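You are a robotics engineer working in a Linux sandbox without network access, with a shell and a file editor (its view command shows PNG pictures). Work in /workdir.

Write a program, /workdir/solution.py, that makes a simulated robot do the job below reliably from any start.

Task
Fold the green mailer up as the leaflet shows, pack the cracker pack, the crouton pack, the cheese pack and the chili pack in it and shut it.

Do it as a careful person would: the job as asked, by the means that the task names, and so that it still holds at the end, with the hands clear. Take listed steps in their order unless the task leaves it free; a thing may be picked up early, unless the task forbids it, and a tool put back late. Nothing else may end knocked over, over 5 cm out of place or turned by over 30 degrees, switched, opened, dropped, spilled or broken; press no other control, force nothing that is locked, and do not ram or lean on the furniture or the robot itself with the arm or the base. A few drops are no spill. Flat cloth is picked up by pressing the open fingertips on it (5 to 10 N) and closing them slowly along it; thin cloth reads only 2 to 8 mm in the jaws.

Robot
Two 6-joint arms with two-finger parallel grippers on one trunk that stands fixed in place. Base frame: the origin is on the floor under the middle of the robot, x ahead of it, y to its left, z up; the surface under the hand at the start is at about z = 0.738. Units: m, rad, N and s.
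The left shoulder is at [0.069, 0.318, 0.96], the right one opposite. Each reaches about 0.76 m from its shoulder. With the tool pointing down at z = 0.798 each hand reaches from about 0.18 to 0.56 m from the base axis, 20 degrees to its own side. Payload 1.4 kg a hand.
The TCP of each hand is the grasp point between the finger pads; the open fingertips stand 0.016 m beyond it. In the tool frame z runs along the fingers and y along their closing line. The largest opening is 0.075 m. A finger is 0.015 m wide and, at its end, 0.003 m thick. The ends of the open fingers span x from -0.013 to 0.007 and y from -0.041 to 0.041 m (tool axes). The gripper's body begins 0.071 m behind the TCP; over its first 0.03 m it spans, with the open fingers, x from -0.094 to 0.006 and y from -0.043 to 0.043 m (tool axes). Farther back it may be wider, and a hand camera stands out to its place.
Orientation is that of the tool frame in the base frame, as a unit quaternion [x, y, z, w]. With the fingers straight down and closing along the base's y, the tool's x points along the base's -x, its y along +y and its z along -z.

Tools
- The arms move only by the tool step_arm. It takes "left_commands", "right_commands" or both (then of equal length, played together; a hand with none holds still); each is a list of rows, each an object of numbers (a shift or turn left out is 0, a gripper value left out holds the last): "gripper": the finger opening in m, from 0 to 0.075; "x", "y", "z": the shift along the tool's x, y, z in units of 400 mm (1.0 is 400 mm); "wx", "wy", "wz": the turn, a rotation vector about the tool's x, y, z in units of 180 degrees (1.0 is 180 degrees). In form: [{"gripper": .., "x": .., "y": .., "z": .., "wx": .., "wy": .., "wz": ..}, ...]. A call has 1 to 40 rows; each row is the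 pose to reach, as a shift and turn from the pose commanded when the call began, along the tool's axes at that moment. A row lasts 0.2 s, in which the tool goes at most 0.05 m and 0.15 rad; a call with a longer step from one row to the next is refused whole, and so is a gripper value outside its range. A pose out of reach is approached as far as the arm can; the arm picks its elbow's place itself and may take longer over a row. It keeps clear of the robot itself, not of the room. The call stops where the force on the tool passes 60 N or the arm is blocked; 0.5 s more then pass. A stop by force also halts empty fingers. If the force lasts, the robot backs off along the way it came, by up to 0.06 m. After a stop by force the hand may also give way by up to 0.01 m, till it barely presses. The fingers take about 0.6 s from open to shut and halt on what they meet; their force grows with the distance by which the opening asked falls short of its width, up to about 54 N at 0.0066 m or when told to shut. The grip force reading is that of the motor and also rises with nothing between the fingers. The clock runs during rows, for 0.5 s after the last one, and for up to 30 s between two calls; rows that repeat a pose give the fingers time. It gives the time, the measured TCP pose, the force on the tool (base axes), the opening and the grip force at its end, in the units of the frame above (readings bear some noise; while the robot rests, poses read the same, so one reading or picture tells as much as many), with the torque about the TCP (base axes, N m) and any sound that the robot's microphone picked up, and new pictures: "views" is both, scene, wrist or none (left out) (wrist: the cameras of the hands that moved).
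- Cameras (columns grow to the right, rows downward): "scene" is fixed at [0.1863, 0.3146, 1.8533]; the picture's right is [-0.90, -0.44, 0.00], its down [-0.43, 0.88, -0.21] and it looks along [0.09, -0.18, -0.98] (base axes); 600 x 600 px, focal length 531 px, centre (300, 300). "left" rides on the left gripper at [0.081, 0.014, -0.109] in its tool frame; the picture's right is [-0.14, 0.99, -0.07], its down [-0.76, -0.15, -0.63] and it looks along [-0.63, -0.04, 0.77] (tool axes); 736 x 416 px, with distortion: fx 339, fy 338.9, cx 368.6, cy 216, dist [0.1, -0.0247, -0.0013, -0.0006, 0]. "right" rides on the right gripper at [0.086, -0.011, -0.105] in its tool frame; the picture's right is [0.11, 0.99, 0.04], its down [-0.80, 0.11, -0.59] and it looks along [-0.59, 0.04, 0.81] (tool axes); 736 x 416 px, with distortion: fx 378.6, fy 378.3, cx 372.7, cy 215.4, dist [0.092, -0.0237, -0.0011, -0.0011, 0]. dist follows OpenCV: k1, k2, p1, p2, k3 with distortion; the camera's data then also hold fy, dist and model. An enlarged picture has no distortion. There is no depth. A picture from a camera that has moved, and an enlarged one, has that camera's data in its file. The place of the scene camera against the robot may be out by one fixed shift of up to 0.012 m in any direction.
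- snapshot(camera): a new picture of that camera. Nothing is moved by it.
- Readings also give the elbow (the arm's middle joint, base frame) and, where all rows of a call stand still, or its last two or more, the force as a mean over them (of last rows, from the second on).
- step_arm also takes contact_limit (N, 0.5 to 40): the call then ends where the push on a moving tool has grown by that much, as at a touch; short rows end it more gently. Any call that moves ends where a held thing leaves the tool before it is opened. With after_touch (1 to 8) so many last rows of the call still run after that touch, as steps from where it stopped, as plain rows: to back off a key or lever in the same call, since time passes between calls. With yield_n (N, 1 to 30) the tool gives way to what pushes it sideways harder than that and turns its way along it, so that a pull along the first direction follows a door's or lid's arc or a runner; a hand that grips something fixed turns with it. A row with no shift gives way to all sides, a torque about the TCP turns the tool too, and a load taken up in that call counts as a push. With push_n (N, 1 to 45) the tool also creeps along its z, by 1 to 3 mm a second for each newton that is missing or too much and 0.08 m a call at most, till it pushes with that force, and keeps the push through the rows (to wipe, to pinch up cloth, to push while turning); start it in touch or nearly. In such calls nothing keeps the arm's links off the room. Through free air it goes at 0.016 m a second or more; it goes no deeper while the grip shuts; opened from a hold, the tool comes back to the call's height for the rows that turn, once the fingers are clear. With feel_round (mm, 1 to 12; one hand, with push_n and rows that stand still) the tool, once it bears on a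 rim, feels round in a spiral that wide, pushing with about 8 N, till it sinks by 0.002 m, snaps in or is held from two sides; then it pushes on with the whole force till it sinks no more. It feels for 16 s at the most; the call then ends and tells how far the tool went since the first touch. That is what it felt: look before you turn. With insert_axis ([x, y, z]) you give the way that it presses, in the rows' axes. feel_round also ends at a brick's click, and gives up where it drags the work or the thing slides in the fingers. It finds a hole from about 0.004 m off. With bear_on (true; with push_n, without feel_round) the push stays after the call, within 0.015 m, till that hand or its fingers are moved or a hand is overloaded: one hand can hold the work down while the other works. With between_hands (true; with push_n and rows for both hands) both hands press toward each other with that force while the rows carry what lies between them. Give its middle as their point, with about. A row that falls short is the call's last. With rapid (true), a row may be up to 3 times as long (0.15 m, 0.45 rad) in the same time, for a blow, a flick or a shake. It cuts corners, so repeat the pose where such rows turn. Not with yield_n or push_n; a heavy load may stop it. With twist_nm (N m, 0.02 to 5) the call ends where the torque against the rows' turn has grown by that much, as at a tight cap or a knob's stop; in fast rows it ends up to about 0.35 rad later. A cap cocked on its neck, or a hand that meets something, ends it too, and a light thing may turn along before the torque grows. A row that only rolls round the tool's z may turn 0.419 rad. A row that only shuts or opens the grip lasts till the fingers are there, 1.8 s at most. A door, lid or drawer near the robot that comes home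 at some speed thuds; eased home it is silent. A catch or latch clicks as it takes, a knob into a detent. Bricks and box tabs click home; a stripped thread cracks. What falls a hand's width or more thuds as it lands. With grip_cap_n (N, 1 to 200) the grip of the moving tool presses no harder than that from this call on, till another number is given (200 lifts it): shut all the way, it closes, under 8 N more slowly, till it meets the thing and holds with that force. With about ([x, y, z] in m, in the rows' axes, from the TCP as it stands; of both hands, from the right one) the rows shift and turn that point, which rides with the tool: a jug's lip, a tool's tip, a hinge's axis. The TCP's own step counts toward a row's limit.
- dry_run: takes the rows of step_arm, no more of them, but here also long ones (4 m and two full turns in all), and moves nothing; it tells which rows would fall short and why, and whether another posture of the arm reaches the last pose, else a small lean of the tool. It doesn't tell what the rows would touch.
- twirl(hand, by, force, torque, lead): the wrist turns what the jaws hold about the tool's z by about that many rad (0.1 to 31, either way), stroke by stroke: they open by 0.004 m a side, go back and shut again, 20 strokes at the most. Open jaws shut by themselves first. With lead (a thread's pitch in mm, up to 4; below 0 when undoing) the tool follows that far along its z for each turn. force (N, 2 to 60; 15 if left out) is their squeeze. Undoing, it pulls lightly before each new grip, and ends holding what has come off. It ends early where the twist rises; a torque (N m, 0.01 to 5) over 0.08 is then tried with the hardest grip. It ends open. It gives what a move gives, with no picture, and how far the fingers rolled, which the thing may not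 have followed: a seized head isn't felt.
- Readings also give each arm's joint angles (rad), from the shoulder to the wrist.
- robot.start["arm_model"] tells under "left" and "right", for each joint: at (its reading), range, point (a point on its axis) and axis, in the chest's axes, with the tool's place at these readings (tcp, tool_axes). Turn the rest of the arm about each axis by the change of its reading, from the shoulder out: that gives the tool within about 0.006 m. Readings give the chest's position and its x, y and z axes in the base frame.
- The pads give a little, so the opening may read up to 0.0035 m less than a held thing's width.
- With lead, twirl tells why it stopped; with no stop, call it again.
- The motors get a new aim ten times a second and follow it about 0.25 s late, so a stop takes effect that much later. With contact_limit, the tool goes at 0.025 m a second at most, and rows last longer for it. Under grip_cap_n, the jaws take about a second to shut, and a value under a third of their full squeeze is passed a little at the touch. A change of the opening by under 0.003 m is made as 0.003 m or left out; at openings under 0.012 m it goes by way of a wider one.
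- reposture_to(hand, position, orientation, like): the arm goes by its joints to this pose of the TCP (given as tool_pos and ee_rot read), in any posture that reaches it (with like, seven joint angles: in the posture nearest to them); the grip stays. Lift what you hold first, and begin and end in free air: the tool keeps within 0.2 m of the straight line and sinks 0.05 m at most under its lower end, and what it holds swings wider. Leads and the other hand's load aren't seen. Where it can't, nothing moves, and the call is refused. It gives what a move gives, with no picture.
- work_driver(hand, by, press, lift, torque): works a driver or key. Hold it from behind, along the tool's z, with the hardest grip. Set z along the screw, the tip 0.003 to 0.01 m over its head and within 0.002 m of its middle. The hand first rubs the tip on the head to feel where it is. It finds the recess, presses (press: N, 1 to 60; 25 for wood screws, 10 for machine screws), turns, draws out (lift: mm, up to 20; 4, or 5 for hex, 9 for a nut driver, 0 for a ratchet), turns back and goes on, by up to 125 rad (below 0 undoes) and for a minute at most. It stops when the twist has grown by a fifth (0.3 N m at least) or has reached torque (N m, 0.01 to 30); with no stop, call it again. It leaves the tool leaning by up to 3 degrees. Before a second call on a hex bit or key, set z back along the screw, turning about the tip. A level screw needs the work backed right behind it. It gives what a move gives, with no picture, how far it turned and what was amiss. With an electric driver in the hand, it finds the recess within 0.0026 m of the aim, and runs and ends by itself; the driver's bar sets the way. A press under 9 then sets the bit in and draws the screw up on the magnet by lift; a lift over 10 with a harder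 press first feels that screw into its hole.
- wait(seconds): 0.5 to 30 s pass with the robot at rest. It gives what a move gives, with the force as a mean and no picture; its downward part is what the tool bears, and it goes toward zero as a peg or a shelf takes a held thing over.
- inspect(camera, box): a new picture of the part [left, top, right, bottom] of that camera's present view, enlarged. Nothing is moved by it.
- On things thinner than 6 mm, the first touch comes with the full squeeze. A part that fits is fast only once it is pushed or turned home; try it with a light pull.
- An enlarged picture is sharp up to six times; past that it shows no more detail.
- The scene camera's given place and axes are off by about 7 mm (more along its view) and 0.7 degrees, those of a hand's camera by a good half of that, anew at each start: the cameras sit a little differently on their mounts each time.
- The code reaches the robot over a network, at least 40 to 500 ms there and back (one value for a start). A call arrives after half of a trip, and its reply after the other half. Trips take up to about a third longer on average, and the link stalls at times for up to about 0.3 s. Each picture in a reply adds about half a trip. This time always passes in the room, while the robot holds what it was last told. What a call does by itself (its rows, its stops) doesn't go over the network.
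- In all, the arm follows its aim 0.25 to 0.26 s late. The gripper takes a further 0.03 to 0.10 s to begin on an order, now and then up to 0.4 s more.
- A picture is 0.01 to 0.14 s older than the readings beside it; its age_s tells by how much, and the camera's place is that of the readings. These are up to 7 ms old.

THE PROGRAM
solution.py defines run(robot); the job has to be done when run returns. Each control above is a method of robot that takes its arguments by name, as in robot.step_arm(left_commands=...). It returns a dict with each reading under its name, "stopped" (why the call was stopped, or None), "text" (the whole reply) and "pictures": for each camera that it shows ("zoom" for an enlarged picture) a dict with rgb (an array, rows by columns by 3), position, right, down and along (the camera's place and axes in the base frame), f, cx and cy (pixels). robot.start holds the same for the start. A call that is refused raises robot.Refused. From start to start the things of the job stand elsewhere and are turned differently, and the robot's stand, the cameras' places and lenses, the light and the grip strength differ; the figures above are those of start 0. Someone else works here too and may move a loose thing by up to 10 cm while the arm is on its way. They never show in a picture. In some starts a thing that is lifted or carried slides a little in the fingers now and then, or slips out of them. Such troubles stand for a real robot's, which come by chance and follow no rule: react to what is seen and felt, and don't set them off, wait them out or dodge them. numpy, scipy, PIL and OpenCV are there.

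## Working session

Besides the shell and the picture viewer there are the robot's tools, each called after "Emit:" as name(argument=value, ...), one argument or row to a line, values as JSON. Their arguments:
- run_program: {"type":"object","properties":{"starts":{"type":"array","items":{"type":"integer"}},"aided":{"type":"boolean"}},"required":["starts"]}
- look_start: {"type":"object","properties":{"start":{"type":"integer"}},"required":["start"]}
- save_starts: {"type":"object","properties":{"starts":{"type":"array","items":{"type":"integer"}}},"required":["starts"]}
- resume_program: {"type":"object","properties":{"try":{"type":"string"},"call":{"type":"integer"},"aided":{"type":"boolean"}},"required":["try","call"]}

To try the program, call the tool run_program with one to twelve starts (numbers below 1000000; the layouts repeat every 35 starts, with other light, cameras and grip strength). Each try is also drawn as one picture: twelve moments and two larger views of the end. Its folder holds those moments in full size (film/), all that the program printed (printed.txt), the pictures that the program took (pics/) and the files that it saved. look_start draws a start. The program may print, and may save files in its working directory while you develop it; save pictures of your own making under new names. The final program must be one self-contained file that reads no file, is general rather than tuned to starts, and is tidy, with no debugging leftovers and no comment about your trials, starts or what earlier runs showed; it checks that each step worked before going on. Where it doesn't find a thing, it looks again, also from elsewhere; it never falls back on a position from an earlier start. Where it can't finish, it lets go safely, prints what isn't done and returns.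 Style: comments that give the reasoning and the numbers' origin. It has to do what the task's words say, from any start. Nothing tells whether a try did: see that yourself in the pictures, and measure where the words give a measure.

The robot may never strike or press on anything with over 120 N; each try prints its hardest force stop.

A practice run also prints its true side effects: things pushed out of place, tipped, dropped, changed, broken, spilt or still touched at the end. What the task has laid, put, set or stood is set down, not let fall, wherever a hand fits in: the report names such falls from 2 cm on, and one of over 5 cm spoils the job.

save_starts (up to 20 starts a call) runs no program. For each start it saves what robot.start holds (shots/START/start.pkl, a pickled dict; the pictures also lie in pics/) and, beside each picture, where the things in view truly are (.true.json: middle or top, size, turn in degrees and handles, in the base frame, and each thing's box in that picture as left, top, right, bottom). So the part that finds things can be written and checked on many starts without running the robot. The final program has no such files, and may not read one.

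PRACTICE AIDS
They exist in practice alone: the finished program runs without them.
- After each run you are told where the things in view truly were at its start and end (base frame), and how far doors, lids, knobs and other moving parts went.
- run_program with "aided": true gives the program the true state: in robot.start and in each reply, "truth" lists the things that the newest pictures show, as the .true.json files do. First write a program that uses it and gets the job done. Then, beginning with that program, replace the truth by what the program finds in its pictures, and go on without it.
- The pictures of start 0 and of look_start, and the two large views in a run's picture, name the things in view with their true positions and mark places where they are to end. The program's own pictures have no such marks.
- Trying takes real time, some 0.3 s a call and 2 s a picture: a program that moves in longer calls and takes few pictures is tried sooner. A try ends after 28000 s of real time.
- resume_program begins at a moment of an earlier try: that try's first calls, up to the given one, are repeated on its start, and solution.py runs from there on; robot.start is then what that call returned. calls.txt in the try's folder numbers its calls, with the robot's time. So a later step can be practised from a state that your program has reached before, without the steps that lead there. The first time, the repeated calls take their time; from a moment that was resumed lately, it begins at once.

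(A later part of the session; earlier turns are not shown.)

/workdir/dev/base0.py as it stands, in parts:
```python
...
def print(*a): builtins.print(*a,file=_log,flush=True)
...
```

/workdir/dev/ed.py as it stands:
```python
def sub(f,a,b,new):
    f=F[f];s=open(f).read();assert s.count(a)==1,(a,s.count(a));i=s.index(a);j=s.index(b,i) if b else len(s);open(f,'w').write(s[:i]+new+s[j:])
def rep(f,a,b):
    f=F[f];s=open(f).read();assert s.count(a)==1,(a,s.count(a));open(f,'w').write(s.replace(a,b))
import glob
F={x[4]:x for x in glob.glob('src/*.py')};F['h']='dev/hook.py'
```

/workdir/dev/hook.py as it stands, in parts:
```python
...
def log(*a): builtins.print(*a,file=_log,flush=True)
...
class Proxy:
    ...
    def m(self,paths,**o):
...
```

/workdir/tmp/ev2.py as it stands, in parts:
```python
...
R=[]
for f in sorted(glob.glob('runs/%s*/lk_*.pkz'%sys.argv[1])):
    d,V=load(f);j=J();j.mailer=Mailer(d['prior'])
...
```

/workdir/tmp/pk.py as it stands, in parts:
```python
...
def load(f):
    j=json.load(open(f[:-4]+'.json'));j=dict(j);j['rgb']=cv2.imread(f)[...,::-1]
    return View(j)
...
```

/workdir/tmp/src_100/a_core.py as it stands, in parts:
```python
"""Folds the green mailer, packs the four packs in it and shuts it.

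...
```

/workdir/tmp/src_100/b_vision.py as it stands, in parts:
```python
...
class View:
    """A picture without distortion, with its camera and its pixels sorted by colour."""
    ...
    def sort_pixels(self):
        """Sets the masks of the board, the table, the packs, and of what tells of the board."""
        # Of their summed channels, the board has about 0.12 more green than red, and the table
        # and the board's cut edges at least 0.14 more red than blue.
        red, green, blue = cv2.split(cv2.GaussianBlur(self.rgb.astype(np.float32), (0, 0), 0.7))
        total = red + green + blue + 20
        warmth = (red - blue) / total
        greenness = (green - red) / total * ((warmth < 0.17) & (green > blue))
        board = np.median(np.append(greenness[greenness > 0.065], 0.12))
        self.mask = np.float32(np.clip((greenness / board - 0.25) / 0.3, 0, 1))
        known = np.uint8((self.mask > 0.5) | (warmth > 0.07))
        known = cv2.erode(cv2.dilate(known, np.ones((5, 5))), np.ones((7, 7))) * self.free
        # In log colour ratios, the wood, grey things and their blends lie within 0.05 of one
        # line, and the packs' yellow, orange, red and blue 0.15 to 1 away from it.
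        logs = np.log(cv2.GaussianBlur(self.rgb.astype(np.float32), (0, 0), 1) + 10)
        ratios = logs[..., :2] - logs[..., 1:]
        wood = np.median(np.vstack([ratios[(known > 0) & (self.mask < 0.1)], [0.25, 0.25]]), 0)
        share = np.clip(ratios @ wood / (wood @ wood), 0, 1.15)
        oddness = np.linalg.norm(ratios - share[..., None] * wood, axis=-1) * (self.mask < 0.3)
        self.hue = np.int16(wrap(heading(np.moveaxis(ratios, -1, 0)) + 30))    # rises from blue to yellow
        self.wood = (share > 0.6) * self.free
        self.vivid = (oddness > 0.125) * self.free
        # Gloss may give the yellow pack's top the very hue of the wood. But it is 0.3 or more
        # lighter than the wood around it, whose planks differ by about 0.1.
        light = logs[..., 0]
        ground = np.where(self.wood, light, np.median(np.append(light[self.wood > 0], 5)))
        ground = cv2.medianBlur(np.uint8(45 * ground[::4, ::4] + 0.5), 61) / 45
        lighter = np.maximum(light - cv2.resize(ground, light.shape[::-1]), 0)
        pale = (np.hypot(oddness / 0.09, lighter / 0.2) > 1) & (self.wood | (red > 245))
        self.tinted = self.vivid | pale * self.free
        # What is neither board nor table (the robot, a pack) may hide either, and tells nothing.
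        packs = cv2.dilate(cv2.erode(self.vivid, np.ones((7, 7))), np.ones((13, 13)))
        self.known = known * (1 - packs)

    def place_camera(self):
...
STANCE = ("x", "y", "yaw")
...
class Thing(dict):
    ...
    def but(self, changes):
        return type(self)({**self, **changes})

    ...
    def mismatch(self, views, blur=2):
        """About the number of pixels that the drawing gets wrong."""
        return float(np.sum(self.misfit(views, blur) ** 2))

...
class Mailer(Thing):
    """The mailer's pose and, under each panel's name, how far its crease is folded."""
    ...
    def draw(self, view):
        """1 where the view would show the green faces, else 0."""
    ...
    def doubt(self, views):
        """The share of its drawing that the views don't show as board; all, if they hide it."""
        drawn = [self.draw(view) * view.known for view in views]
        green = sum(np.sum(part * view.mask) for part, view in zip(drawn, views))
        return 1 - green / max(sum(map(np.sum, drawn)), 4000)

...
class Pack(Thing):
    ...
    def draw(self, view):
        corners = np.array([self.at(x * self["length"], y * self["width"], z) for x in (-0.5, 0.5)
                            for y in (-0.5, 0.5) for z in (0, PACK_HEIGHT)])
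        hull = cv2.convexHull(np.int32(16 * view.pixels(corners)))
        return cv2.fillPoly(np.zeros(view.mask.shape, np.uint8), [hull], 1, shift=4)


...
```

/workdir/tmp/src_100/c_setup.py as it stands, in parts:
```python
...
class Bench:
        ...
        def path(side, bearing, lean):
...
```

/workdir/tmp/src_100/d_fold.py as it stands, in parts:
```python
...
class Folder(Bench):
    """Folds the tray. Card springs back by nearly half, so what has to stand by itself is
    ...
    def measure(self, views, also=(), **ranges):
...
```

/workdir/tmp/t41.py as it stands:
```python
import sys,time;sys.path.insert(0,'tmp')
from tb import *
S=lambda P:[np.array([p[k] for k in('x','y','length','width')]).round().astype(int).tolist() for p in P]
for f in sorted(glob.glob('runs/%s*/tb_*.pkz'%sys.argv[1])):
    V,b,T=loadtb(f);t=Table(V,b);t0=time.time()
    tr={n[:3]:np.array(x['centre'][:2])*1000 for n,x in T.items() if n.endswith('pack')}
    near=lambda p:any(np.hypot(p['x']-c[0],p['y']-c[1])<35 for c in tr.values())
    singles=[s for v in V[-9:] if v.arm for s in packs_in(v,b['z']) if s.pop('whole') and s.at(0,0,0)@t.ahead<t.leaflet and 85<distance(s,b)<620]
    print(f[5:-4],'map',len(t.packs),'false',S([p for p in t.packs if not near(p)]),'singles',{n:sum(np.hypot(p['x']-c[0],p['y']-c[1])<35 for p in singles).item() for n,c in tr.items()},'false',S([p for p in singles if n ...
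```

```bash
cd /workdir; for s in 118 110 114; do echo == $s; tail -22 runs/100_start$s/log.txt | cut -c1-220; done; python3 tmp/t41.py 100 | cut -c1-200
```

```text
== 118
 #1 survey:2 l tip[-356 -131 241] off[0 2 -1] w75 F[-0. -0.2 0.6] d(-229 61 7) 
TROUBLE an arm has no smooth way to where it is needed
real 77 cpu 13 MB 217
== 110
 #747 both:1 l tip[-88 34 156] off[1 6 11] w2 F[0.5 0.5 1.3] d(2 21 -0) TILT4 liw=89 llw=95 lwt=91 l=-3 rbe=90 riw=88 rlw=95 row=90 rwt=91
 #748 both:1 l tip[-89 -8 116] off[1 0 0] w2 F[-0.5 -2.1 -0.1] d(1 8 -1) lfe=90 liw=89 llw=95 low=90 lwt=91 rfe=90 riw=88 rlw=93 row=90 rwt=91
 #749 both:1 l tip[-91 -22 86] off[0 1 3] w3 F[-0. -1. -4.] d(1 8 -1) lfe=90 liw=89 llw=92 low=90 lwt=91 rfe=90 riw=88 rlw=92 row=90 rwt=91
 #750 pinch:3 r tip[90 -21 87] off[-1 1 4] w2 F[-0.3 0.5 -6.3] d(1 8 -1) lfe=90 liw=89 llw=92 low=90 lwt=91 rfe=90 riw=88 rlw=92 row=90 rwt=91
 #751 leave_wing:2 l tip[-92 -21 86] off[-1 0 0] w20 F[-0.2 -1.5 0.6] d(1 8 -1) lfe=90 liw=89 llw=88 low=90 lwt=91 rfe=90 riw=88 rlw=92 row=90 rwt=91
 #752 leave_wing:3 l tip[-200 -41 159] off[0 1 3] w20 F[-0.2 -1.8 1.2] d(1 8 -1) fw=89 llw=88 l=47 rbe=90 rfe=90 riw=88 rlw=92 row=90 rwt=91 tf=-9
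 #753 side_views:6 l tip[-200 -82 151] off[0 -2 1] w75 F[-0.4 -0.1 1.1] d(1 8 0) bw=91 fw=89 l=47 rbe=90 rfe=90 riw=88 rlw=92 row=90 rwt=91 tf=-9
LOOK 2.4s #756 t=1271 est(463.5 -5.2 -89.4) d(4.5 4.2 -1.2 -0.6) tilt0 fw=89/88 bw=91/88 l=47/38 tf=-9/0 lfe=?/90 lbe=?/90 low=?/90 lwt=?/90 liw=?/90 llw=?/89 rfe=90/90 rbe=90/90 row=90/90 rwt=91/90 riw=88/90 rlw=92/89 
 #760 grip:6 l tip[-43 -25 194] off[2 3 5] w48 F[-0.3 -0.7 -0.4] d(-4 4 -1) fw=89 llw=88 l=47 rbe=90 rfe=90 riw=88 rlw=92 row=90 rwt=91 tf=-9
 #761 pinch:3 l tip[-44 -26 191] off[1 2 2] w0 F[-0.1 -0.3 -0.3] d(-4 4 -1) fw=89 llw=88 l=47 rbe=90 rfe=90 riw=88 rlw=92 row=90 rwt=91 tf=-9
 #762 grip:9 l tip[-66 -52 225] off[1 3 -2] w49 F[-0.5 -1.5 1.1] d(-4 4 -1) bw=91 fw=89 l=47 rbe=90 rfe=90 riw=88 rlw=92 row=90 rwt=91 tf=-9
LOOK 1.1s #765 t=1287 est(465.5 -5.2 -89.9) d(1.5 4.2 -1.2 -0.1) tilt0 fw=89/88 bw=91/88 l=47/33 tf=-9/0 lfe=?/90 lbe=?/90 low=?/90 lwt=?/90 liw=?/90 llw=?/89 rfe=90/90 rbe=90/90 row=90/90 rwt=91/90 riw=88/90 rlw=92/89 
 #769 grip:6 l tip[-46 -16 195] off[-1 -1 -2] w49 F[-0.4 -0.9 1.1] d(-4 1 -0) fw=90 llw=88 l=47 rbe=90 rfe=90 riw=88 rlw=92 row=90 rwt=91 tf=-9
 #770 pinch:3 l tip[-46 -15 197] off[-1 1 0] w0 F[0. -0.1 0.2] d(-4 1 -0) fw=90 llw=88 l=47 rbe=90 rfe=90 riw=88 rlw=92 row=90 rwt=91 tf=-9
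 #771 grip:9 l tip[-66 -39 236] off[1 1 -1] w49 F[-0.5 -0.7 0.7] d(-4 1 -0) bw=91 fw=90 l=47 rbe=90 rfe=90 riw=88 rlw=92 row=90 rwt=91 tf=-9
LOOK 1.2s #774 t=1302 est(464.4 -6.1 -90.6) d(2.6 5.1 -1.2 0.6) tilt0 fw=90/88 bw=91/88 l=47/31 tf=-9/0 lfe=?/90 lbe=?/90 low=?/90 lwt=?/90 liw=?/90 llw=?/89 rfe=90/90 rbe=90/90 row=90/90 rwt=91/90 riw=88/90 rlw=92/89 
 #777 grip:6 l tip[-46 -11 201] off[-1 -1 0] w49 F[0. -0.1 0.2] d(-5 3 1) fw=90 llw=88 l=47 rbe=90 rfe=90 riw=88 rlw=92 row=90 rwt=91 tf=-9
 #778 pinch:3 l tip[-46 -10 201] off[-1 0 1] w0 F[0. -0.1 0.2] d(-5 3 1) fw=90 llw=88 l=47 rbe=90 rfe=90 riw=88 rlw=92 row=90 rwt=91 tf=-9
 #779 grip:9 l tip[-66 -32 240] off[1 0 -2] w48 F[-0.2 -0.2 0.4] d(-5 3 1) bw=91 fw=90 l=47 rbe=90 rfe=90 riw=88 rlw=92 row=90 rwt=91 tf=-9
LOOK 1.3s #782 t=1316 est(464.4 -6.5 -90.3) d(2.6 5.5 -1.2 0.3) tilt0 fw=90/88 bw=91/88 l=47/30 tf=-9/0 lfe=?/90 lbe=?/90 low=?/90 lwt=?/90 liw=?/90 llw=?/89 rfe=90/90 rbe=90/90 row=90/90 rwt=91/90 riw=88/90 rlw=92/89 
TROUBLE the mailer won't be gripped
real 1962 cpu 61 MB 338
== 114
   > LIMIT 635 left 0 [  3.2  75.5  18.3  79.1 -17.8 -91.8] go
 #635 approach:11 l tip[-371 177 72] off[0 0 -5] w75 F[0.3 -1.6 4.5] d(16 9 -2) fw=89 llw=11 rbe=90 rfe=90 riw=89 rlw=11 row=90 rwt=91
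 #637 approach:11 l tip[-428 124 74] off[1 0 -3] w75 F[-0.1 -0.1 0.3] d(16 9 -2) fw=89 llw=11 rbe=90 rfe=90 riw=89 rlw=11 row=90 rwt=91
   > LIMIT 639 left 0 [ 20.7  78.1  13.9  85.7  21.5 103.3] go
 #639 approach:11 l tip[-487 150 54] off[-2 3 -23] w75 F[1.1 -6.1 12.4] d(16 9 -2) bw=89 fw=89 rbe=90 rfe=90 riw=89 rlw=11 row=90 rwt=91
 #641 approach:11 l tip[-413 123 74] off[1 -2 -3] w75 F[0.1 -0.9 1.9] d(16 9 -2) fw=89 llw=11 rbe=90 rfe=90 riw=89 rlw=11 row=90 rwt=91
   > LIMIT 643 left 0 [ 20.4  78.2  13.9  86.   21.4 104.3] go
 #643 approach:11 l tip[-483 153 54] off[-1 5 -23] w75 F[1. -6.3 12.2] d(16 9 -2) bw=89 fw=89 rbe=90 rfe=90 riw=89 rlw=11 row=90 rwt=91
 #645 approach:11 l tip[-414 125 74] off[0 0 -3] w75 F[-0.2 0.6 -0.9] d(16 9 -2) fw=89 llw=11 rbe=90 rfe=90 riw=89 rlw=11 row=90 rwt=91
   > LIMIT 647 left 0 [ 20.3  78.2  13.9  86.   21.4 104.4] go
 #647 approach:11 l tip[-481 148 54] off[1 0 -23] w75 F[0.8 -5.7 12.9] d(16 9 -2) bw=89 fw=89 rbe=90 rfe=90 riw=89 rlw=11 row=90 rwt=91
 #649 approach:11 l tip[-414 125 73] off[0 0 -4] w75 F[0.1 -0.3 0.8] d(16 9 -2) fw=89 llw=11 rbe=90 rfe=90 riw=89 rlw=11 row=90 rwt=91
   > LIMIT 651 left 0 [ 20.3  78.2  13.9  86.1  21.3 104.7] go
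 #651 approach:11 l tip[-477 140 50] off[5 -8 -27] w75 F[0.3 -6.4 19.6] d(16 9 -2) bw=89 fw=89 rbe=90 rfe=90 riw=89 rlw=11 row=90 rwt=91
 #653 approach:11 l tip[-414 124 73] off[0 1 -4] w75 F[0.1 -0.4 0.7] d(16 9 -2) fw=89 llw=11 rbe=90 rfe=90 riw=89 rlw=11 row=90 rwt=91
   > LIMIT 655 left 0 [ 20.3  78.2  13.9  86.1  21.3 104.8] go
 #655 approach:11 l tip[-482 150 55] off[1 2 -22] w75 F[0.9 -5.7 11.6] d(16 9 -2) bw=89 fw=89 rbe=90 rfe=90 riw=89 rlw=11 row=90 rwt=91
 #657 approach:11 l tip[-413 124 74] off[1 0 -3] w75 F[-0.2 -0.1 0.3] d(16 9 -2) fw=89 llw=11 rbe=90 rfe=90 riw=89 rlw=11 row=90 rwt=91
   > LIMIT 659 left 0 [ 20.3  78.2  13.9  86.1  21.3 104.7] go
 #659 approach:11 l tip[-482 147 54] off[1 -2 -23] w75 F[0.9 -5.4 12.5] d(16 9 -2) bw=89 fw=89 rbe=90 rfe=90 riw=89 rlw=11 row=90 rwt=91
TROUBLE a pack won't be picked up
real 1650 cpu 54 MB 339
100_start106/tb_1 map 4 false [] singles {'cra': 3, 'cro': 2, 'che': 3, 'chi': 4} false [] 2.3s
100_start109/tb_1 map 6 false [[519, 622, 107, 72], [445, 575, 60, 50]] singles {'cra': 2, 'cro': 2, 'che': 3, 'chi': 3} false [] 2.0s
100_start110/tb_1 map 4 false [] singles {'cra': 1, 'cro': 1, 'che': 2, 'chi': 1} false [] 1.9s
100_start111/tb_1 map 4 false [] singles {'cra': 3, 'cro': 2, 'che': 0, 'chi': 4} false [] 1.7s
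100_start112/tb_1 map 4 false [] singles {'cra': 1, 'cro': 4, 'che': 0, 'chi': 2} false [] 1.8s
100_start114/tb_1 map 4 false [[552, 435, 65, 50]] singles {'cra': 2, 'cro': 3, 'che': 0, 'chi': 4} false [[554, 432, 52, 38], [549, 430, 49, 37], [548, 429, 51, 35]] 2.0s
100_start115/tb_1 map 4 false [] singles {'cra': 3, 'cro': 4, 'che': 1, 'chi': 1} false [] 2.4s
100_start117/tb_1 map 4 false [] singles {'cra': 2, 'cro': 3, 'che': 3, 'chi': 5} false [[207, -317, 81, 35]] 2.8s
100_start122/tb_1 map 5 false [[475, 605, 115, 42]] singles {'cra': 4, 'cro': 2, 'che': 4, 'chi': 3} false [] 2.4s
100_start123/tb_1 map 6 false [[160, 718, 45, 30], [175, 660, 50, 30]] singles {'cra': 1, 'cro': 0, 'che': 4, 'chi': 0} false [] 1.2s
100_start85/tb_1 map 4 false [] singles {'cra': 3, 'cro': 1, 'che': 3, 'chi': 2} false [] 2.0s
```

```bash
cd /workdir && grep -n "tf=-" runs/100_start110/log.txt | head -3 | cut -c1-200; grep -B8 -m1 "#747" runs/100_start110/log.txt | cut -c1-170; ls runs/100_start110/ov_7*; python3 -c "
import cv2,numpy as np
a=cv2.imread('runs/100_start110/ov_756_look.jpg');b=cv2.imread('runs/100_start110/ov_765_look.jpg');import glob
f=sorted(glob.glob('runs/100_start110/pics/*_left.png'))[-1];c=cv2.imread(f)
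cv2.imwrite('tmp/z.png',np.vstack([a,np.hstack([b,c])]))"
```

```text
457: #752 leave_wing:3 l tip[-200 -41 159] off[0 1 3] w20 F[-0.2 -1.8 1.2] d(1 8 -1) fw=89 llw=88 l=47 rbe=90 rfe=90 riw=88 rlw=92 row=90 rwt=91 tf=-9
458: #753 side_views:6 l tip[-200 -82 151] off[0 -2 1] w75 F[-0.4 -0.1 1.1] d(1 8 0) bw=91 fw=89 l=47 rbe=90 rfe=90 riw=88 rlw=92 row=90 rwt=91 tf=-9
459:LOOK 2.4s #756 t=1271 est(463.5 -5.2 -89.4) d(4.5 4.2 -1.2 -0.6) tilt0 fw=89/88 bw=91/88 l=47/38 tf=-9/0 lfe=?/90 lbe=?/90 low=?/90 lwt=?/90 liw=?/90 llw=?/89 rfe=90/90 rbe=90/90 row=90/90 rwt=91/
LOOK 0.2s #733 t=1222 est(397.0 -1.9 -88.8) d(6.0 -2.1 -1.2 -0.2) tilt0 fw=?/88 bw=?/88 l=?/6 lfe=90/90 lbe=?/90 low=90/90 lwt=91/90 liw=89/90 llw=5/0 rfe=90/90 rbe=?/90 
CK packed #734 t=1224 est(397.0 -1.9 -88.8) d(6.0 -2.1 -1.2 -0.2) tilt0 fw=?/88 bw=?/88 l=?/6 lfe=90/90 lbe=?/90 low=90/90 lwt=91/90 liw=89/90 llw=5/0 rfe=90/90 rbe=?/90 
REAL packed 287
   P 734  che[ 37 -21  10] -0 t0 chi[-46 -12   9] -1 t0 cra[-40  36  11] -0 t0 cro[51 38 11] -1 t0
 #738 grip:6 r tip[128 56 144] off[0 0 0] w36 F[0.1 -0.1 -0. ] d(2 6 -0) bw=89 fw=89 rbe=90 rfe=90 riw=88 rlw=5 row=90 rwt=91
 #739 pinch:3 r tip[128 56 144] off[0 0 -1] w2 F[0.3 -0.2 0.3] d(2 7 -0) bw=90 fw=89 l=6 rbe=90 rfe=90 riw=88 row=90 rwt=91
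 #745 grip:6 l tip[-128 57 148] off[1 1 4] w36 F[0.5 0.5 -1.2] d(2 7 -0) lbe=90 llw=5 low=90 lwt=91 l=6 rbe=90 riw=88 row=90 rwt=91
 #746 pinch:3 l tip[-129 56 146] off[0 0 2] w2 F[0.2 0.1 -0.6] d(2 7 -0) lbe=90 low=90 lwt=91 l=5 rbe=90 riw=88 row=90 rwt=91
 #747 both:1 l tip[-88 34 156] off[1 6 11] w2 F[0.5 0.5 1.3] d(2 21 -0) TILT4 liw=89 llw=95 lwt=91 l=-3 rbe=90 riw=88 rlw=95 row=90 rwt=91
runs/100_start110/ov_717_look.jpg
runs/100_start110/ov_733_look.jpg
runs/100_start110/ov_756_look.jpg
runs/100_start110/ov_765_look.jpg
runs/100_start110/ov_774_look.jpg
runs/100_start110/ov_782_look.jpg
```

View /workdir/tmp/z.png

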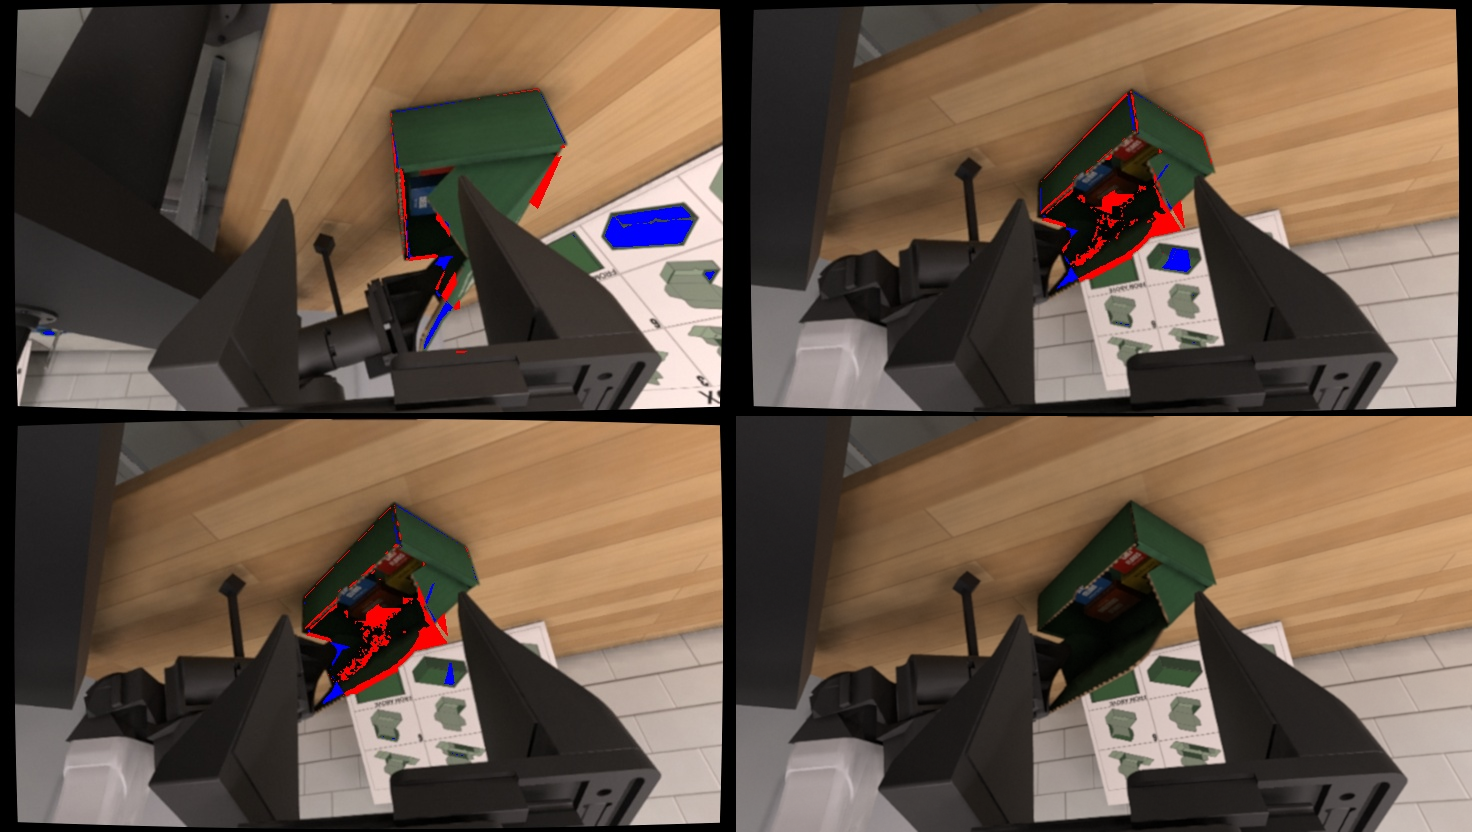

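```bash
cd /workdir && cat > tmp/t42.py <<'E'
import re,glob,numpy as np
for f in sorted(glob.glob('runs/09[0-9]_*/log.txt')+glob.glob('runs/10*/log.txt')):
    L=open(f).read().split('\n');i=[k for k,l in enumerate(L) if 'leave_wing:2 l' in l]
    if not i: continue
    i=i[0];tip=lambda l:np.array(re.search(r'tip\[(.*?)\]',l)[1].split(),float)
    g=[k for k in range(i) if 'pinch:3 r' in L[k]][-2]
    an=lambda p:np.degrees(np.arctan2(64-p[1],p[2]-64.6));ra=lambda p:np.hypot(64-p[1],p[2]-64.6)
    lk=[l for l in L[i:] if l.startswith('LOOK')][0]
    tr=[re.search(r' l=(-?\d+)',l) for l in L[i:i+5]];tr=[t[1] for t in tr if t]
    tf=re.search(r'tf=(\S+)',lk)
    print(f[5:-8].replace('_start',':'),'R %.0f r%.0f L %.0f r%.0f'%(an(tip(L[i-1])),ra(tip(L[i-1])),an(tip(L[i-2])),ra(tip(L[i-2]))),'true',tr[-1:] and tr[-1],'seen',re.search(r' l=\S+/(-?\d+)',lk)[1],tf and tf[1] or '',end=' | ')
E
python3 tmp/t42.py
```

```text
090:71 R 78 r85 L 74 r87 true 48 seen 49 -10/0 | 090:72 R 75 r87 L 75 r89 true 47 seen 49 -6/0 | 090:74 R 75 r88 L 76 r88 true 47 seen 49 -8/0 | 090:75 R 78 r88 L 77 r88 true 49 seen 51 -8/0 | 090:76 R 77 r87 L 75 r85 true 47 seen 49 -7/0 | 090:77 R 76 r88 L 74 r87 true 46 seen 49 -6/0 | 090:84 R 75 r87 L 74 r86 true 47 seen 49 -8/0 | 090:87 R 78 r90 L 76 r88 true 49 seen 51 -9/0 | 090:88 R 73 r88 L 76 r85 true 47 seen 50 -8/0 | 097:87 R 77 r87 L 78 r89 true 49 seen 51 -9/0 | 098:105 R 77 r87 L 75 r88 true 48 seen 50 -8/0 | 098:107 R 77 r88 L 77 r88 true 48 seen 50 -9/0 | 098:108 R 77 r89 L 77 r89 true 48 seen 50 -9/0 | 098:70 R 75 r88 L 76 r88 true 47 seen 49 -7/0 | 098:71 R 75 r87 L 77 r89 true 48 seen 50 -7/0 | 098:78 R 77 r87 L 75 r86 true 47 seen 49 -10/0 | 098:79 R 75 r88 L 74 r87 true 46 seen 48 -3/0 | 098:81 R 74 r86 L 75 r89 true 46 seen 49 -7/0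 | 098:86 R 74 r86 L 74 r87 true 46 seen 49 -4/0 | 098:88 R 74 r86 L 76 r86 true 48 seen 50 -9/0 | 098:89 R 72 r85 L 76 r89 true 47 seen 49 -8/0 | 100:106 R 73 r85 L 73 r86 true 45 seen 49 -2/0 | 100:109 R 76 r86 L 77 r87 true 47 seen 48 -14/0 | 100:110 R 75 r88 L 76 r89 true 47 seen 38 -9/0 | 100:111 R 78 r88 L 76 r84 true 48 seen 49 -11/0 | 100:112 R 75 r87 L 73 r87 true 48 seen 51 -8/0 | 100:115 R 77 r88 L 73 r85 true 47 seen 49 -7/0 | 100:117 R 72 r84 L 73 r87 true 45 seen 48 -5/0 | 100:122 R 76 r90 L 76 r87 true 48 seen 50 -8/0 | 100:123 R 76 r89 L 78 r88 true 48 seen 50 -10/0 | 100:85 R 77 r87 L 75 r86 true 48 seen 50 -9/0 | 
```

```bash
cd /workdir && cat > tmp/lk.py <<'E'
import glob,json,sys,pickle,zlib,os
SRC=os.environ.get('SRC','src')
exec(''.join(open(f).read() for f in sorted(glob.glob(SRC+'/*.py'))))
np.set_printoptions(precision=2,suppress=True,linewidth=200)
def loadlk(f):
    d=pickle.loads(zlib.decompress(open(f,'rb').read()));V=[]
    for x in d['views']:
        v=View.__new__(View);vars(v).update(x);v.rgb=cv2.imdecode(x['rgb'],1);v.sort_pixels();V.append(v)
    return V,d
def redo(V,d):
    j=Folder.__new__(Folder);j.mailer=Mailer(d['prior']);j.measure(V,*d['also'],**d['k']);return j.mailer
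if __name__=='__main__':
    for n in(756,765):
        V,d=loadlk('runs/100_start110/lk_%d.pkz'%n);m=Mailer(d['post']).but(dict(x=463,y=-4,yaw=-89.5))
        for v in V: print(n,[(a,int(m.but(dict(lid=a)).mismatch([v]))) for a in range(25,62,4)])
        print(redo(V,d)['lid'])
    v=V[0];x=v.rgb[...,::-1].copy();x[(v.known>0)&(v.mask>.5)]=(0,255,0);x[(v.known>0)&(v.mask<=.5)]=(0,0,255);cv2.imwrite('tmp/z.png',x)
    print(v.rgb[200:260:12,370:420:12].reshape(-1,3).tolist())
E
python3 tmp/lk.py
```

```text
756 [(25, 3652), (29, 3484), (33, 3296), (37, 3059), (41, 2901), (45, 2879), (49, 2859), (53, 3359), (57, 3867), (61, 4208)]
756 [(25, 2009), (29, 1889), (33, 1873), (37, 1980), (41, 2171), (45, 2548), (49, 2087), (53, 2836), (57, 3077), (61, 3124)]
38.559823617608956
765 [(25, 1839), (29, 1733), (33, 1732), (37, 1893), (41, 2141), (45, 2514), (49, 2098), (53, 2890), (57, 3090), (61, 3110)]
31.67185248585775
[[18, 6, 0], [12, 7, 4], [3, 6, 4], [6, 13, 6], [5, 11, 6], [2, 3, 1], [5, 6, 4], [5, 9, 4], [4, 7, 5], [10, 14, 8], [1, 3, 3], [3, 4, 2], [8, 12, 7], [17, 22, 13], [43, 36, 19], [3, 4, 2], [10, 15, 6], [23, 30, 17], [24, 31, 16], [190, 171, 163], [14, 20, 9], [21, 27, 16], [24, 27, 11], [220, 196, 190], [88, 91, 76]]
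```

View /workdir/tmp/z.png

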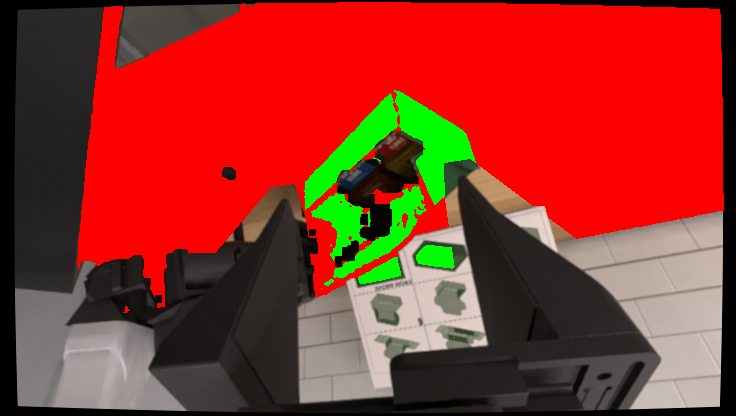

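```bash
cd /workdir && cat > tmp/e.py <<'E'
exec(open('dev/ed.py').read())
rep('b','''        known = np.uint8((self.mask > 0.5) | (warmth > 0.07))
        known = cv2.erode(cv2.dilate(known, np.ones((5, 5))), np.ones((7, 7))) * self.free
''','''        table = cv2.erode(np.uint8((warmth > 0.07) & (self.mask < 0.1)), np.ones((3, 3))) * self.free > 0
''')
rep('b','ratios[(known > 0) & (self.mask < 0.1)]','ratios[table]')
rep('b','''        # What is neither board nor table (the robot, a pack) may hide either, and tells nothing.
        packs = cv2.dilate(cv2.erode(self.vivid, np.ones((7, 7))), np.ones((13, 13)))
        self.known = known * (1 - packs)
''','''        # The table and the white leaflet tell that there is no board. The dark hands and the packs
        # may hide it, as the white arms do from the scene camera, and in deep shade it is black.
        white = (total > 0.8 * np.median(np.append(total[table], 500))) & bool(self.arm)
        known = np.uint8((self.mask > 0.5) | (warmth > 0.07) | white)
        known = cv2.erode(cv2.dilate(known, np.ones((5, 5))), np.ones((7, 7))) * self.free
        packs = cv2.dilate(cv2.erode(self.vivid, np.ones((7, 7))), np.ones((13, 13)))
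        self.known = known * (1 - packs) * ((total > 60) | (self.mask > 0.5))
''')
E
python3 tmp/e.py; python3 tmp/lk.py | head -5; cat > tmp/t43.py <<'E'
import sys,time;sys.path.insert(0,'tmp')
from lk import *
from multiprocessing import Pool
cv2.setNumThreads(1)
def one(f):
    V,d=loadlk(f);m=redo(V,d);o=Mailer(d['post']);names=[k.replace('_',' ') for k in d['k']]+list(d['also'][0] if d['also'] else ())
    e={n:(o[n]-d['T']['green mailer '+n]['now'],m[n]-d['T']['green mailer '+n]['now']) for n in names if 'green mailer '+n in d['fresh']}
    t=d['T']['green mailer'];tr=np.array([t['centre'][0]*1000,t['centre'][1]*1000,t['yaw']])
    return f,e,{n:m[n]-o[n] for n in list(STANCE)+names},m.doubt(V),'green mailer' in d['fresh'],tr-[o[k] for k in STANCE],tr-[m[k] for k in STANCE]
if __name__=='__main__':
    R=Pool(2).map(one,sorted(sum([glob.glob('runs/%s*/lk_*.pkz'%r) for r in sys.argv[1].split(',')],[])),8);pickle.dump(R,open('tmp/t43.pkl','wb'));print(len(R))
E
OMP_NUM_THREADS=1 OPENBLAS_NUM_THREADS=1 timeout 570 python3 tmp/t43.py 100
```

```text
Traceback (most recent call last):
  File "/workdir/tmp/lk.py", line 14, in <module>
    V,d=loadlk('runs/100_start110/lk_%d.pkz'%n);m=Mailer(d['post']).but(dict(x=463,y=-4,yaw=-89.5))
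        ~~~~~~^^^^^^^^^^^^^^^^^^^^^^^^^^^^^^^^^
  File "/workdir/tmp/lk.py", line 8, in loadlk
    v=View.__new__(View);vars(v).update(x);v.rgb=cv2.imdecode(x['rgb'],1);v.sort_pixels();V.append(v)
                                                                          ~~~~~~~~~~~~~^^
  File "<string>", line 390, in sort_pixels
AttributeError: 'View' object has no attribute 'arm'
multiprocessing.pool.RemoteTraceback: 
"""
Traceback (most recent call last):
  File "/workdir/tmp/t43.py", line 6, in one
    V,d=loadlk(f);m=redo(V,d);o=Mailer(d['post']);names=[k.replace('_',' ') for k in d['k']]+list(d['also'][0] if d['also'] else ())
        ~~~~~~^^^
  File "/workdir/tmp/lk.py", line 8, in loadlk
    v=View.__new__(View);vars(v).update(x);v.rgb=cv2.imdecode(x['rgb'],1);v.sort_pixels();V.append(v)
                                                                          ~~~~~~~~~~~~~^^
  File "<string>", line 390, in sort_pixels
AttributeError: 'View' object has no attribute 'arm'
"""

The above exception was the direct cause of the following exception:

Traceback (most recent call last):
  File "/workdir/tmp/t43.py", line 11, in <module>
    R=Pool(2).map(one,sorted(sum([glob.glob('runs/%s*/lk_*.pkz'%r) for r in sys.argv[1].split(',')],[])),8);pickle.dump(R,open('tmp/t43.pkl','wb'));print(len(R))
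AttributeError: 'View' object has no attribute 'arm'
```

```bash
cd /workdir && sed -i 's/vars(v).update(x);v.rgb/vars(v).update(x,arm=True);v.rgb/' tmp/lk.py; python3 tmp/lk.py | head -5; OMP_NUM_THREADS=1 OPENBLAS_NUM_THREADS=1 timeout 570 python3 tmp/t43.py 100 2>&1 | tail -3; cat > tmp/t44.py <<'E'
import pickle,numpy as np,collections
R=pickle.load(open('tmp/t43.pkl','rb'));E=collections.defaultdict(list)
for f,e,ch,db,fr,a,b in R:
    for n,v in e.items(): E[n.replace('left ','').replace('right ','')].append(v)
    big={n:round(float(v),1) for n,v in ch.items() if abs(v)>(2 if n in('x','y','yaw') else 4)}
    if big or db>.12: print(f[5:-4],big,{n:np.round(v).tolist() for n,v in e.items()},'doubt %.2f'%db)
for n,v in E.items(): v=np.array(v);print(n,len(v),'mean',v.mean(0).round(1),'sd',v.std(0).round(1),'max',abs(v).max(0).round(1))
S=collections.defaultdict(list)
for f,e,ch,db,fr,a,b in R:
    if fr: S[f.split('/')[1]].append((a,b))
print('stance sd',np.mean([np.array(v).std(0) for v in S.values()],0).round(2))
E
python3 tmp/t44.py
```

```text
756 [(25, 3885), (29, 3719), (33, 3528), (37, 3317), (41, 3114), (45, 3102), (49, 2989), (53, 3519), (57, 3438), (61, 3305)]
756 [(25, 6525), (29, 5585), (33, 4638), (37, 3742), (41, 2949), (45, 2639), (49, 1673), (53, 2506), (57, 2816), (61, 2866)]
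49.156920336594155
765 [(25, 6383), (29, 5481), (33, 4547), (37, 3657), (41, 2909), (45, 2558), (49, 1704), (53, 2573), (57, 2784), (61, 2804)]
49.150666565435735
428
100_start106/lk_392 {'left inner wall': 6.1, 'right wall top': 4.4} {'left outer wall': [-4.0, -6.0], 'left wall top': [7.0, 4.0], 'left inner wall': [-1.0, 6.0], 'right outer wall': [-3.0, -3.0], 'right wall top': [1.0, 5.0], 'right inner wall': [4.0, 0.0], 'front wall': [-2.0, -2.0]} doubt 0.03
100_start106/lk_461 {'lid': -4.5} {'lid': [3.0, -1.0]} doubt 0.02
100_start106/lk_482 {'lid': -4.2} {} doubt 0.03
100_start106/lk_528 {'lid': -5.7} {} doubt 0.04
100_start106/lk_686 {} {'lid': [3.0, 3.0]} doubt 0.12
100_start106/lk_695 {} {'lid': [4.0, 4.0]} doubt 0.13
100_start106/lk_743 {'tuck flap': 5.9} {} doubt 0.14
100_start106/lk_752 {} {} doubt 0.13
100_start109/lk_534 {'right inner wall': -5.3} {'lid': [-1.0, -1.0]} doubt 0.02
100_start109/lk_771 {} {'lid': [4.0, 3.0]} doubt 0.12
100_start109/lk_783 {} {'lid': [4.0, 4.0]} doubt 0.14
100_start109/lk_833 {} {} doubt 0.15
100_start109/lk_844 {} {} doubt 0.13
100_start110/lk_349 {'y': -2.1} {'front wall': [-2.0, -2.0]} doubt 0.06
100_start110/lk_436 {'left wall top': 4.7} {'left outer wall': [-3.0, -5.0], 'left wall top': [3.0, 7.0], 'left inner wall': [5.0, 1.0], 'right outer wall': [-5.0, -5.0], 'right wall top': [5.0, 6.0], 'right inner wall': [4.0, 2.0], 'front wall': [-3.0, -3.0]} doubt 0.05
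100_start110/lk_756 {'lid': 10.9} {'lid': [-8.0, 2.0]} doubt 0.09
100_start110/lk_765 {'lid': 16.2} {'lid': [-14.0, 2.0]} doubt 0.09
100_start110/lk_774 {'lid': 18.9} {'lid': [-16.0, 3.0]} doubt 0.08
100_start110/lk_782 {'lid': 18.9} {'lid': [-16.0, 3.0]} doubt 0.09
100_start111/lk_524 {'right wall top': -5.0} {'lid': [2.0, 0.0]} doubt 0.02
100_start112/lk_381 {'y': 2.2, 'right front ear': -4.2} {'right front ear': [-3.0, -8.0], 'front wall': [-1.0, -0.0]} doubt 0.06
100_start112/lk_815 {'x': -2.1} {'lid': [3.0, 3.0]} doubt 0.15
100_start112/lk_825 {} {'lid': [4.0, 4.0]} doubt 0.13
100_start114/lk_448 {'right inner wall': 4.5} {'left outer wall': [-3.0, -3.0], 'left wall top': [1.0, 2.0], 'left inner wall': [4.0, 3.0], 'right outer wall': [-3.0, -4.0], 'right wall top': [1.0, -0.0], 'right inner wall': [3.0, 8.0], 'front wall': [-1.0, -2.0]} doubt 0.03
100_start114/lk_513 {'lid': -5.1} {'lid': [1.0, -4.0]} doubt 0.03
100_start114/lk_575 {'lid': -4.0} {} doubt 0.05
100_start115/lk_789 {} {'lid': [4.0, 4.0]} doubt 0.12
100_start115/lk_844 {} {} doubt 0.12
100_start117/lk_378 {'left front ear': -6.3} {'left front ear': [1.0, -6.0], 'front wall': [-2.0, -1.0]} doubt 0.03
100_start117/lk_749 {} {'lid': [4.0, 4.0]} doubt 0.14
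100_start122/lk_606 {'front wall': -6.6} {'right front ear': [-3.0, -3.0], 'front wall': [-1.0, -8.0]} doubt 0.04
100_start123/lk_772 {} {'lid': [3.0, 3.0]} doubt 0.13
100_start123/lk_825 {} {} doubt 0.13
100_start85/lk_483 {'right wall top': 5.2, 'right inner wall': -5.2} {'lid': [-1.0, -1.0]} doubt 0.02
100_start85/lk_785 {} {'lid': [4.0, 3.0]} doubt 0.14
100_start85/lk_797 {} {'lid': [4.0, 4.0]} doubt 0.13
100_start85/lk_845 {'tuck flap': 6.0} {} doubt 0.13
back ear 48 mean [0.1 0.1] sd [0.8 0.8] max [2.5 2.6]
front wall 116 mean [-1.3 -1.4] sd [0.9 1.2] max [7.8 7.9]
front ear 22 mean [-2.5 -3. ] sd [1.9 2.4] max [6.2 7.6]
outer wall 44 mean [-2.5 -2.8] sd [1.6 1.8] max [5.5 5.8]
wall top 22 mean [3.6 4.4] sd [1.7 1.9] max [6.5 7.7]
inner wall 22 mean [3.3 3.3] sd [1.5 1.6] max [5.7 8. ]
back wall 11 mean [1.5 0.4] sd [0.6 0.6] max [2.7 1.6]
lid 48 mean [1.3 2.2] sd [4.8 1.8] max [16.3  4.3]
tuck flap 6 mean [-2.6 -2.7] sd [2.2 2. ] max [5.8 5.7]
stance sd [[1.18 1.81 0.46]
 [1.2  1.89 0.45]]
```

```bash
cd /workdir && cat > tmp/t45.py <<'E'
import sys,time;sys.path.insert(0,'tmp')
from lk import *
ims=[]
for f in sys.argv[1:]:
    V,d=loadlk('runs/100_start%s/lk_%s.pkz'%tuple(f.split(':')));m=redo(V,d)
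    for v in V[:2]:
        dr=m.draw(v);x=v.rgb[...,::-1].copy();x[(dr==1)&(v.mask<.5)&(v.known>0)]=(0,0,255);x[(dr==0)&(v.mask>.5)&(v.known>0)]=(255,0,0);ims.append(x[:330,130:610])
while len(ims)%3: ims.append(0*ims[0])
cv2.imwrite('tmp/z.png',np.vstack([np.hstack(ims[i:i+3]) for i in range(0,len(ims),3)]))
E
python3 tmp/t45.py 122:606 117:378 112:815 109:783 106:743
```

```text
(no output)
```

View /workdir/tmp/z.png

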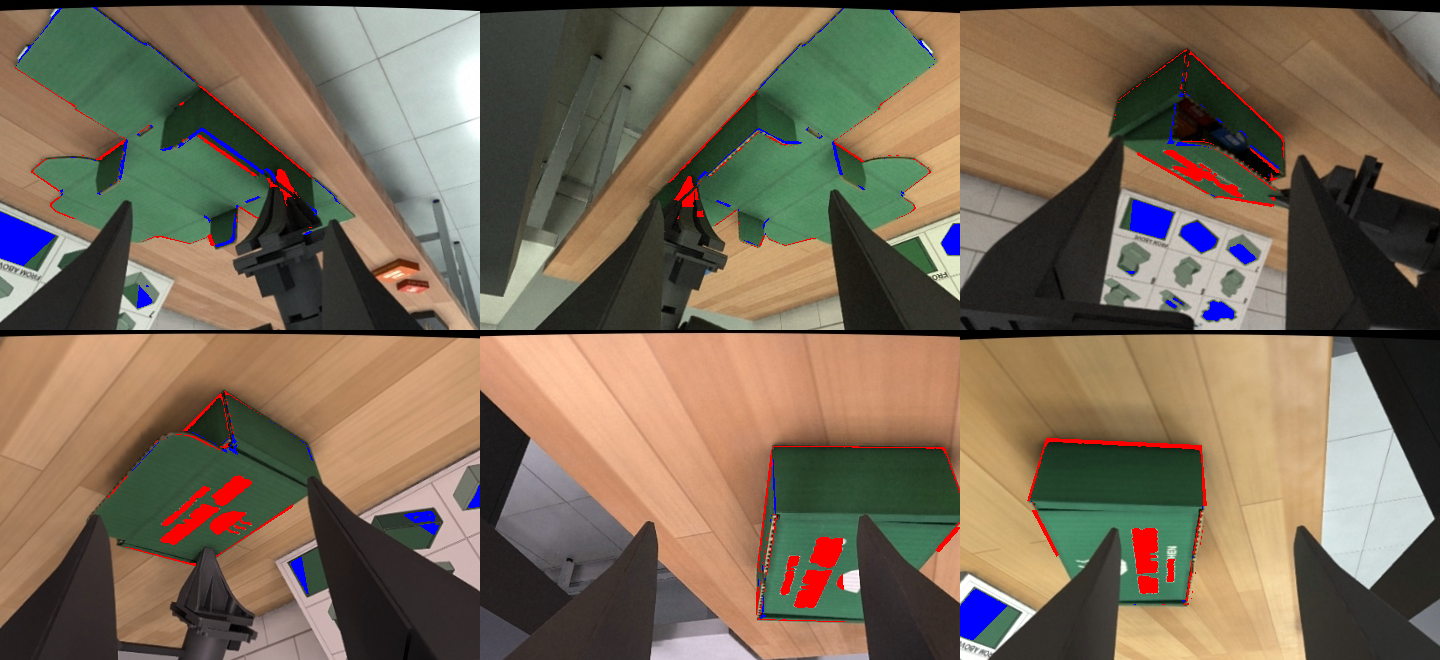

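```bash
cd /workdir && SRC=tmp/src_100 OMP_NUM_THREADS=1 OPENBLAS_NUM_THREADS=1 timeout 570 python3 tmp/t43.py 100 2>&1 | tail -3; python3 tmp/t44.py | grep -v "^100_.*{} {" | cut -c1-150 | tail -22
```

```text
428
100_start110/lk_436 {'left wall top': 4.4} {'left outer wall': [-3.0, -6.0], 'left wall top': [3.0, 7.0], 'left inner wall': [5.0, 4.0], 'right outer 
100_start111/lk_524 {'right wall top': -6.9, 'right inner wall': 6.5} {'lid': [2.0, 2.0]} doubt 0.01
100_start111/lk_779 {'tuck flap': 5.7} {} doubt 0.06
100_start112/lk_865 {'tuck flap': 4.2} {} doubt 0.07
100_start117/lk_461 {'left wall top': 4.6} {'left outer wall': [-3.0, -5.0], 'left wall top': [0.0, 5.0], 'left inner wall': [6.0, 4.0], 'right outer 
100_start117/lk_524 {'right inner wall': -4.5} {'lid': [2.0, 2.0]} doubt 0.03
100_start122/lk_606 {'front wall': -6.1} {'right front ear': [-3.0, -7.0], 'front wall': [-1.0, -7.0]} doubt 0.04
100_start122/lk_677 {'right wall top': 4.3} {'left outer wall': [-3.0, -4.0], 'left wall top': [3.0, 3.0], 'left inner wall': [4.0, 3.0], 'right outer
100_start122/lk_744 {'right wall top': -4.3} {'lid': [0.0, 1.0]} doubt 0.02
100_start123/lk_833 {'lid': 4.1} {} doubt 0.06
100_start85/lk_845 {'tuck flap': 6.0} {} doubt 0.08
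back ear 48 mean [0.1 0. ] sd [0.8 0.8] max [2.5 2.6]
front wall 116 mean [-1.3 -1.5] sd [0.9 1.1] max [7.8 7.4]
front ear 22 mean [-2.5 -3. ] sd [1.9 2.2] max [6.2 7.5]
outer wall 44 mean [-2.5 -2.8] sd [1.6 1.9] max [5.5 5.9]
wall top 22 mean [3.6 4.5] sd [1.7 2. ] max [6.5 7.3]
inner wall 22 mean [3.3 3.3] sd [1.5 1.4] max [5.7 6. ]
back wall 11 mean [1.5 1.7] sd [0.6 0.7] max [2.7 2.9]
lid 48 mean [1.3 1.3] sd [4.8 5. ] max [16.3 16.7]
tuck flap 6 mean [-2.6 -2.9] sd [2.2 3.1] max [5.8 6.2]
stance sd [[1.18 1.81 0.46]
 [1.26 1.9  0.49]]
```

```bash
cd /workdir && grep -n -m3 "LOOK\|TABLE\|table yaw" runs/100_start114/log.txt | cut -c1-330; grep "approach\|LIMIT" runs/100_start114/log.txt | head -14 | cut -c1-100; python3 -c "
import cv2,numpy as np,glob
F=sorted(glob.glob('runs/100_start114/pics/*_left.png'),key=lambda f:int(f.split('/')[-1].split('_')[0]))
F=F[-16:-12]+F[-2:];print(F)
I=[cv2.resize(cv2.imread(f),None,fx=.65,fy=.65) for f in F]
cv2.imwrite('tmp/z.png',np.vstack([np.hstack(I[:3]),np.hstack(I[3:])]))"
```

```text
5:TABLE [array([552., 435., 180.,  65.,  50.]), array([238., 355.,  18.,  85.,  55.]), array([ 402., -152.,  180.,   85.,   55.]), array([ 295., -177.,   82.,   68.,   47.])]
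12:table yaw 5 edge 217 leaflet 711 goal 385 0 -90 packs [array([551., 434.,   9.,  52.,  38.]), array([236., 358.,  21.,  75.,  49.]), array([ 402., -151.,  176.,   74.,   47.]), array([ 294., -179.,   83.,   59.,   42.])]
130:LOOK 0.1s #243 t=399 est(383.6 -4.9 -90.9) d(11.4 -13.1 -0.2 -2.1) tilt0 
 #53 approach:11 l tip[-288 86 78] off[1 0 1] w75 F[0. -0.5 0.7] d(14 20 -2) 
 #56 approach:11 l tip[-180 -146 92] off[-1 -1 1] w75 F[0.2 0.3 0.2] d(14 20 -2) 
 #59 approach:11 r tip[317 26 77] off[3 0 0] w75 F[0.1 -0.9 2.6] d(14 20 -2) 
 #62 approach:11 r tip[398 -27 78] off[0 0 1] w75 F[-0.2 0. -0.2] d(14 20 -2) 
 #66 approach:11 l tip[-182 -149 90] off[0 -1 0] w75 F[-0.2 0.8 2. ] d(14 20 -2) 
 #102 approach:11 r tip[399 -27 77] off[0 0 0] w75 F[0.2 -0.3 1.7] d(14 20 -2) 
 #137 approach:11 r tip[310 24 75] off[0 -1 -2] w74 F[0.2 -0.3 1.3] d(14 20 -2) 
 #533 approach:11 l tip[-560 23 78] off[0 1 1] w75 F[-0.1 0.1 -0.4] d(16 8 -2) fw=89 l=-1 rbe=90 rfe
 #576 approach:11 r tip[323 83 77] off[0 0 0] w74 F[0.1 -0. 0. ] d(15 9 -2) lfe=90 liw=92 llw=11 low
   > LIMIT 629 left 0 [ 21.1  78.   13.9  86.1  21.4 104.2] go
 #629 approach:11 l tip[-490 145 55] off[-4 7 -22] w75 F[1.2 -6.5 15. ] d(16 9 -2) bw=89 fw=89 rbe=9
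 #631 approach:11 l tip[-414 124 74] off[0 0 -4] w75 F[0.1 -0.3 0.8] d(16 9 -2) fw=89 llw=11 rbe=90 
   > LIMIT 633 left 0 [ 20.4  78.2  13.9  86.   21.4 104.3] go
 #633 approach:11 l tip[-478 140 49] off[5 -8 -28] w75 F[0.3 -5.8 18.3] d(16 9 -2) bw=89 fw=89 rbe=9
['runs/100_start114/pics/686_left.png', 'runs/100_start114/pics/688_left.png', 'runs/100_start114/pics/690_left.png', 'runs/100_start114/pics/692_left.png', 'runs/100_start114/pics/715_left.png', 'runs/100_start114/pics/717_left.png']
```

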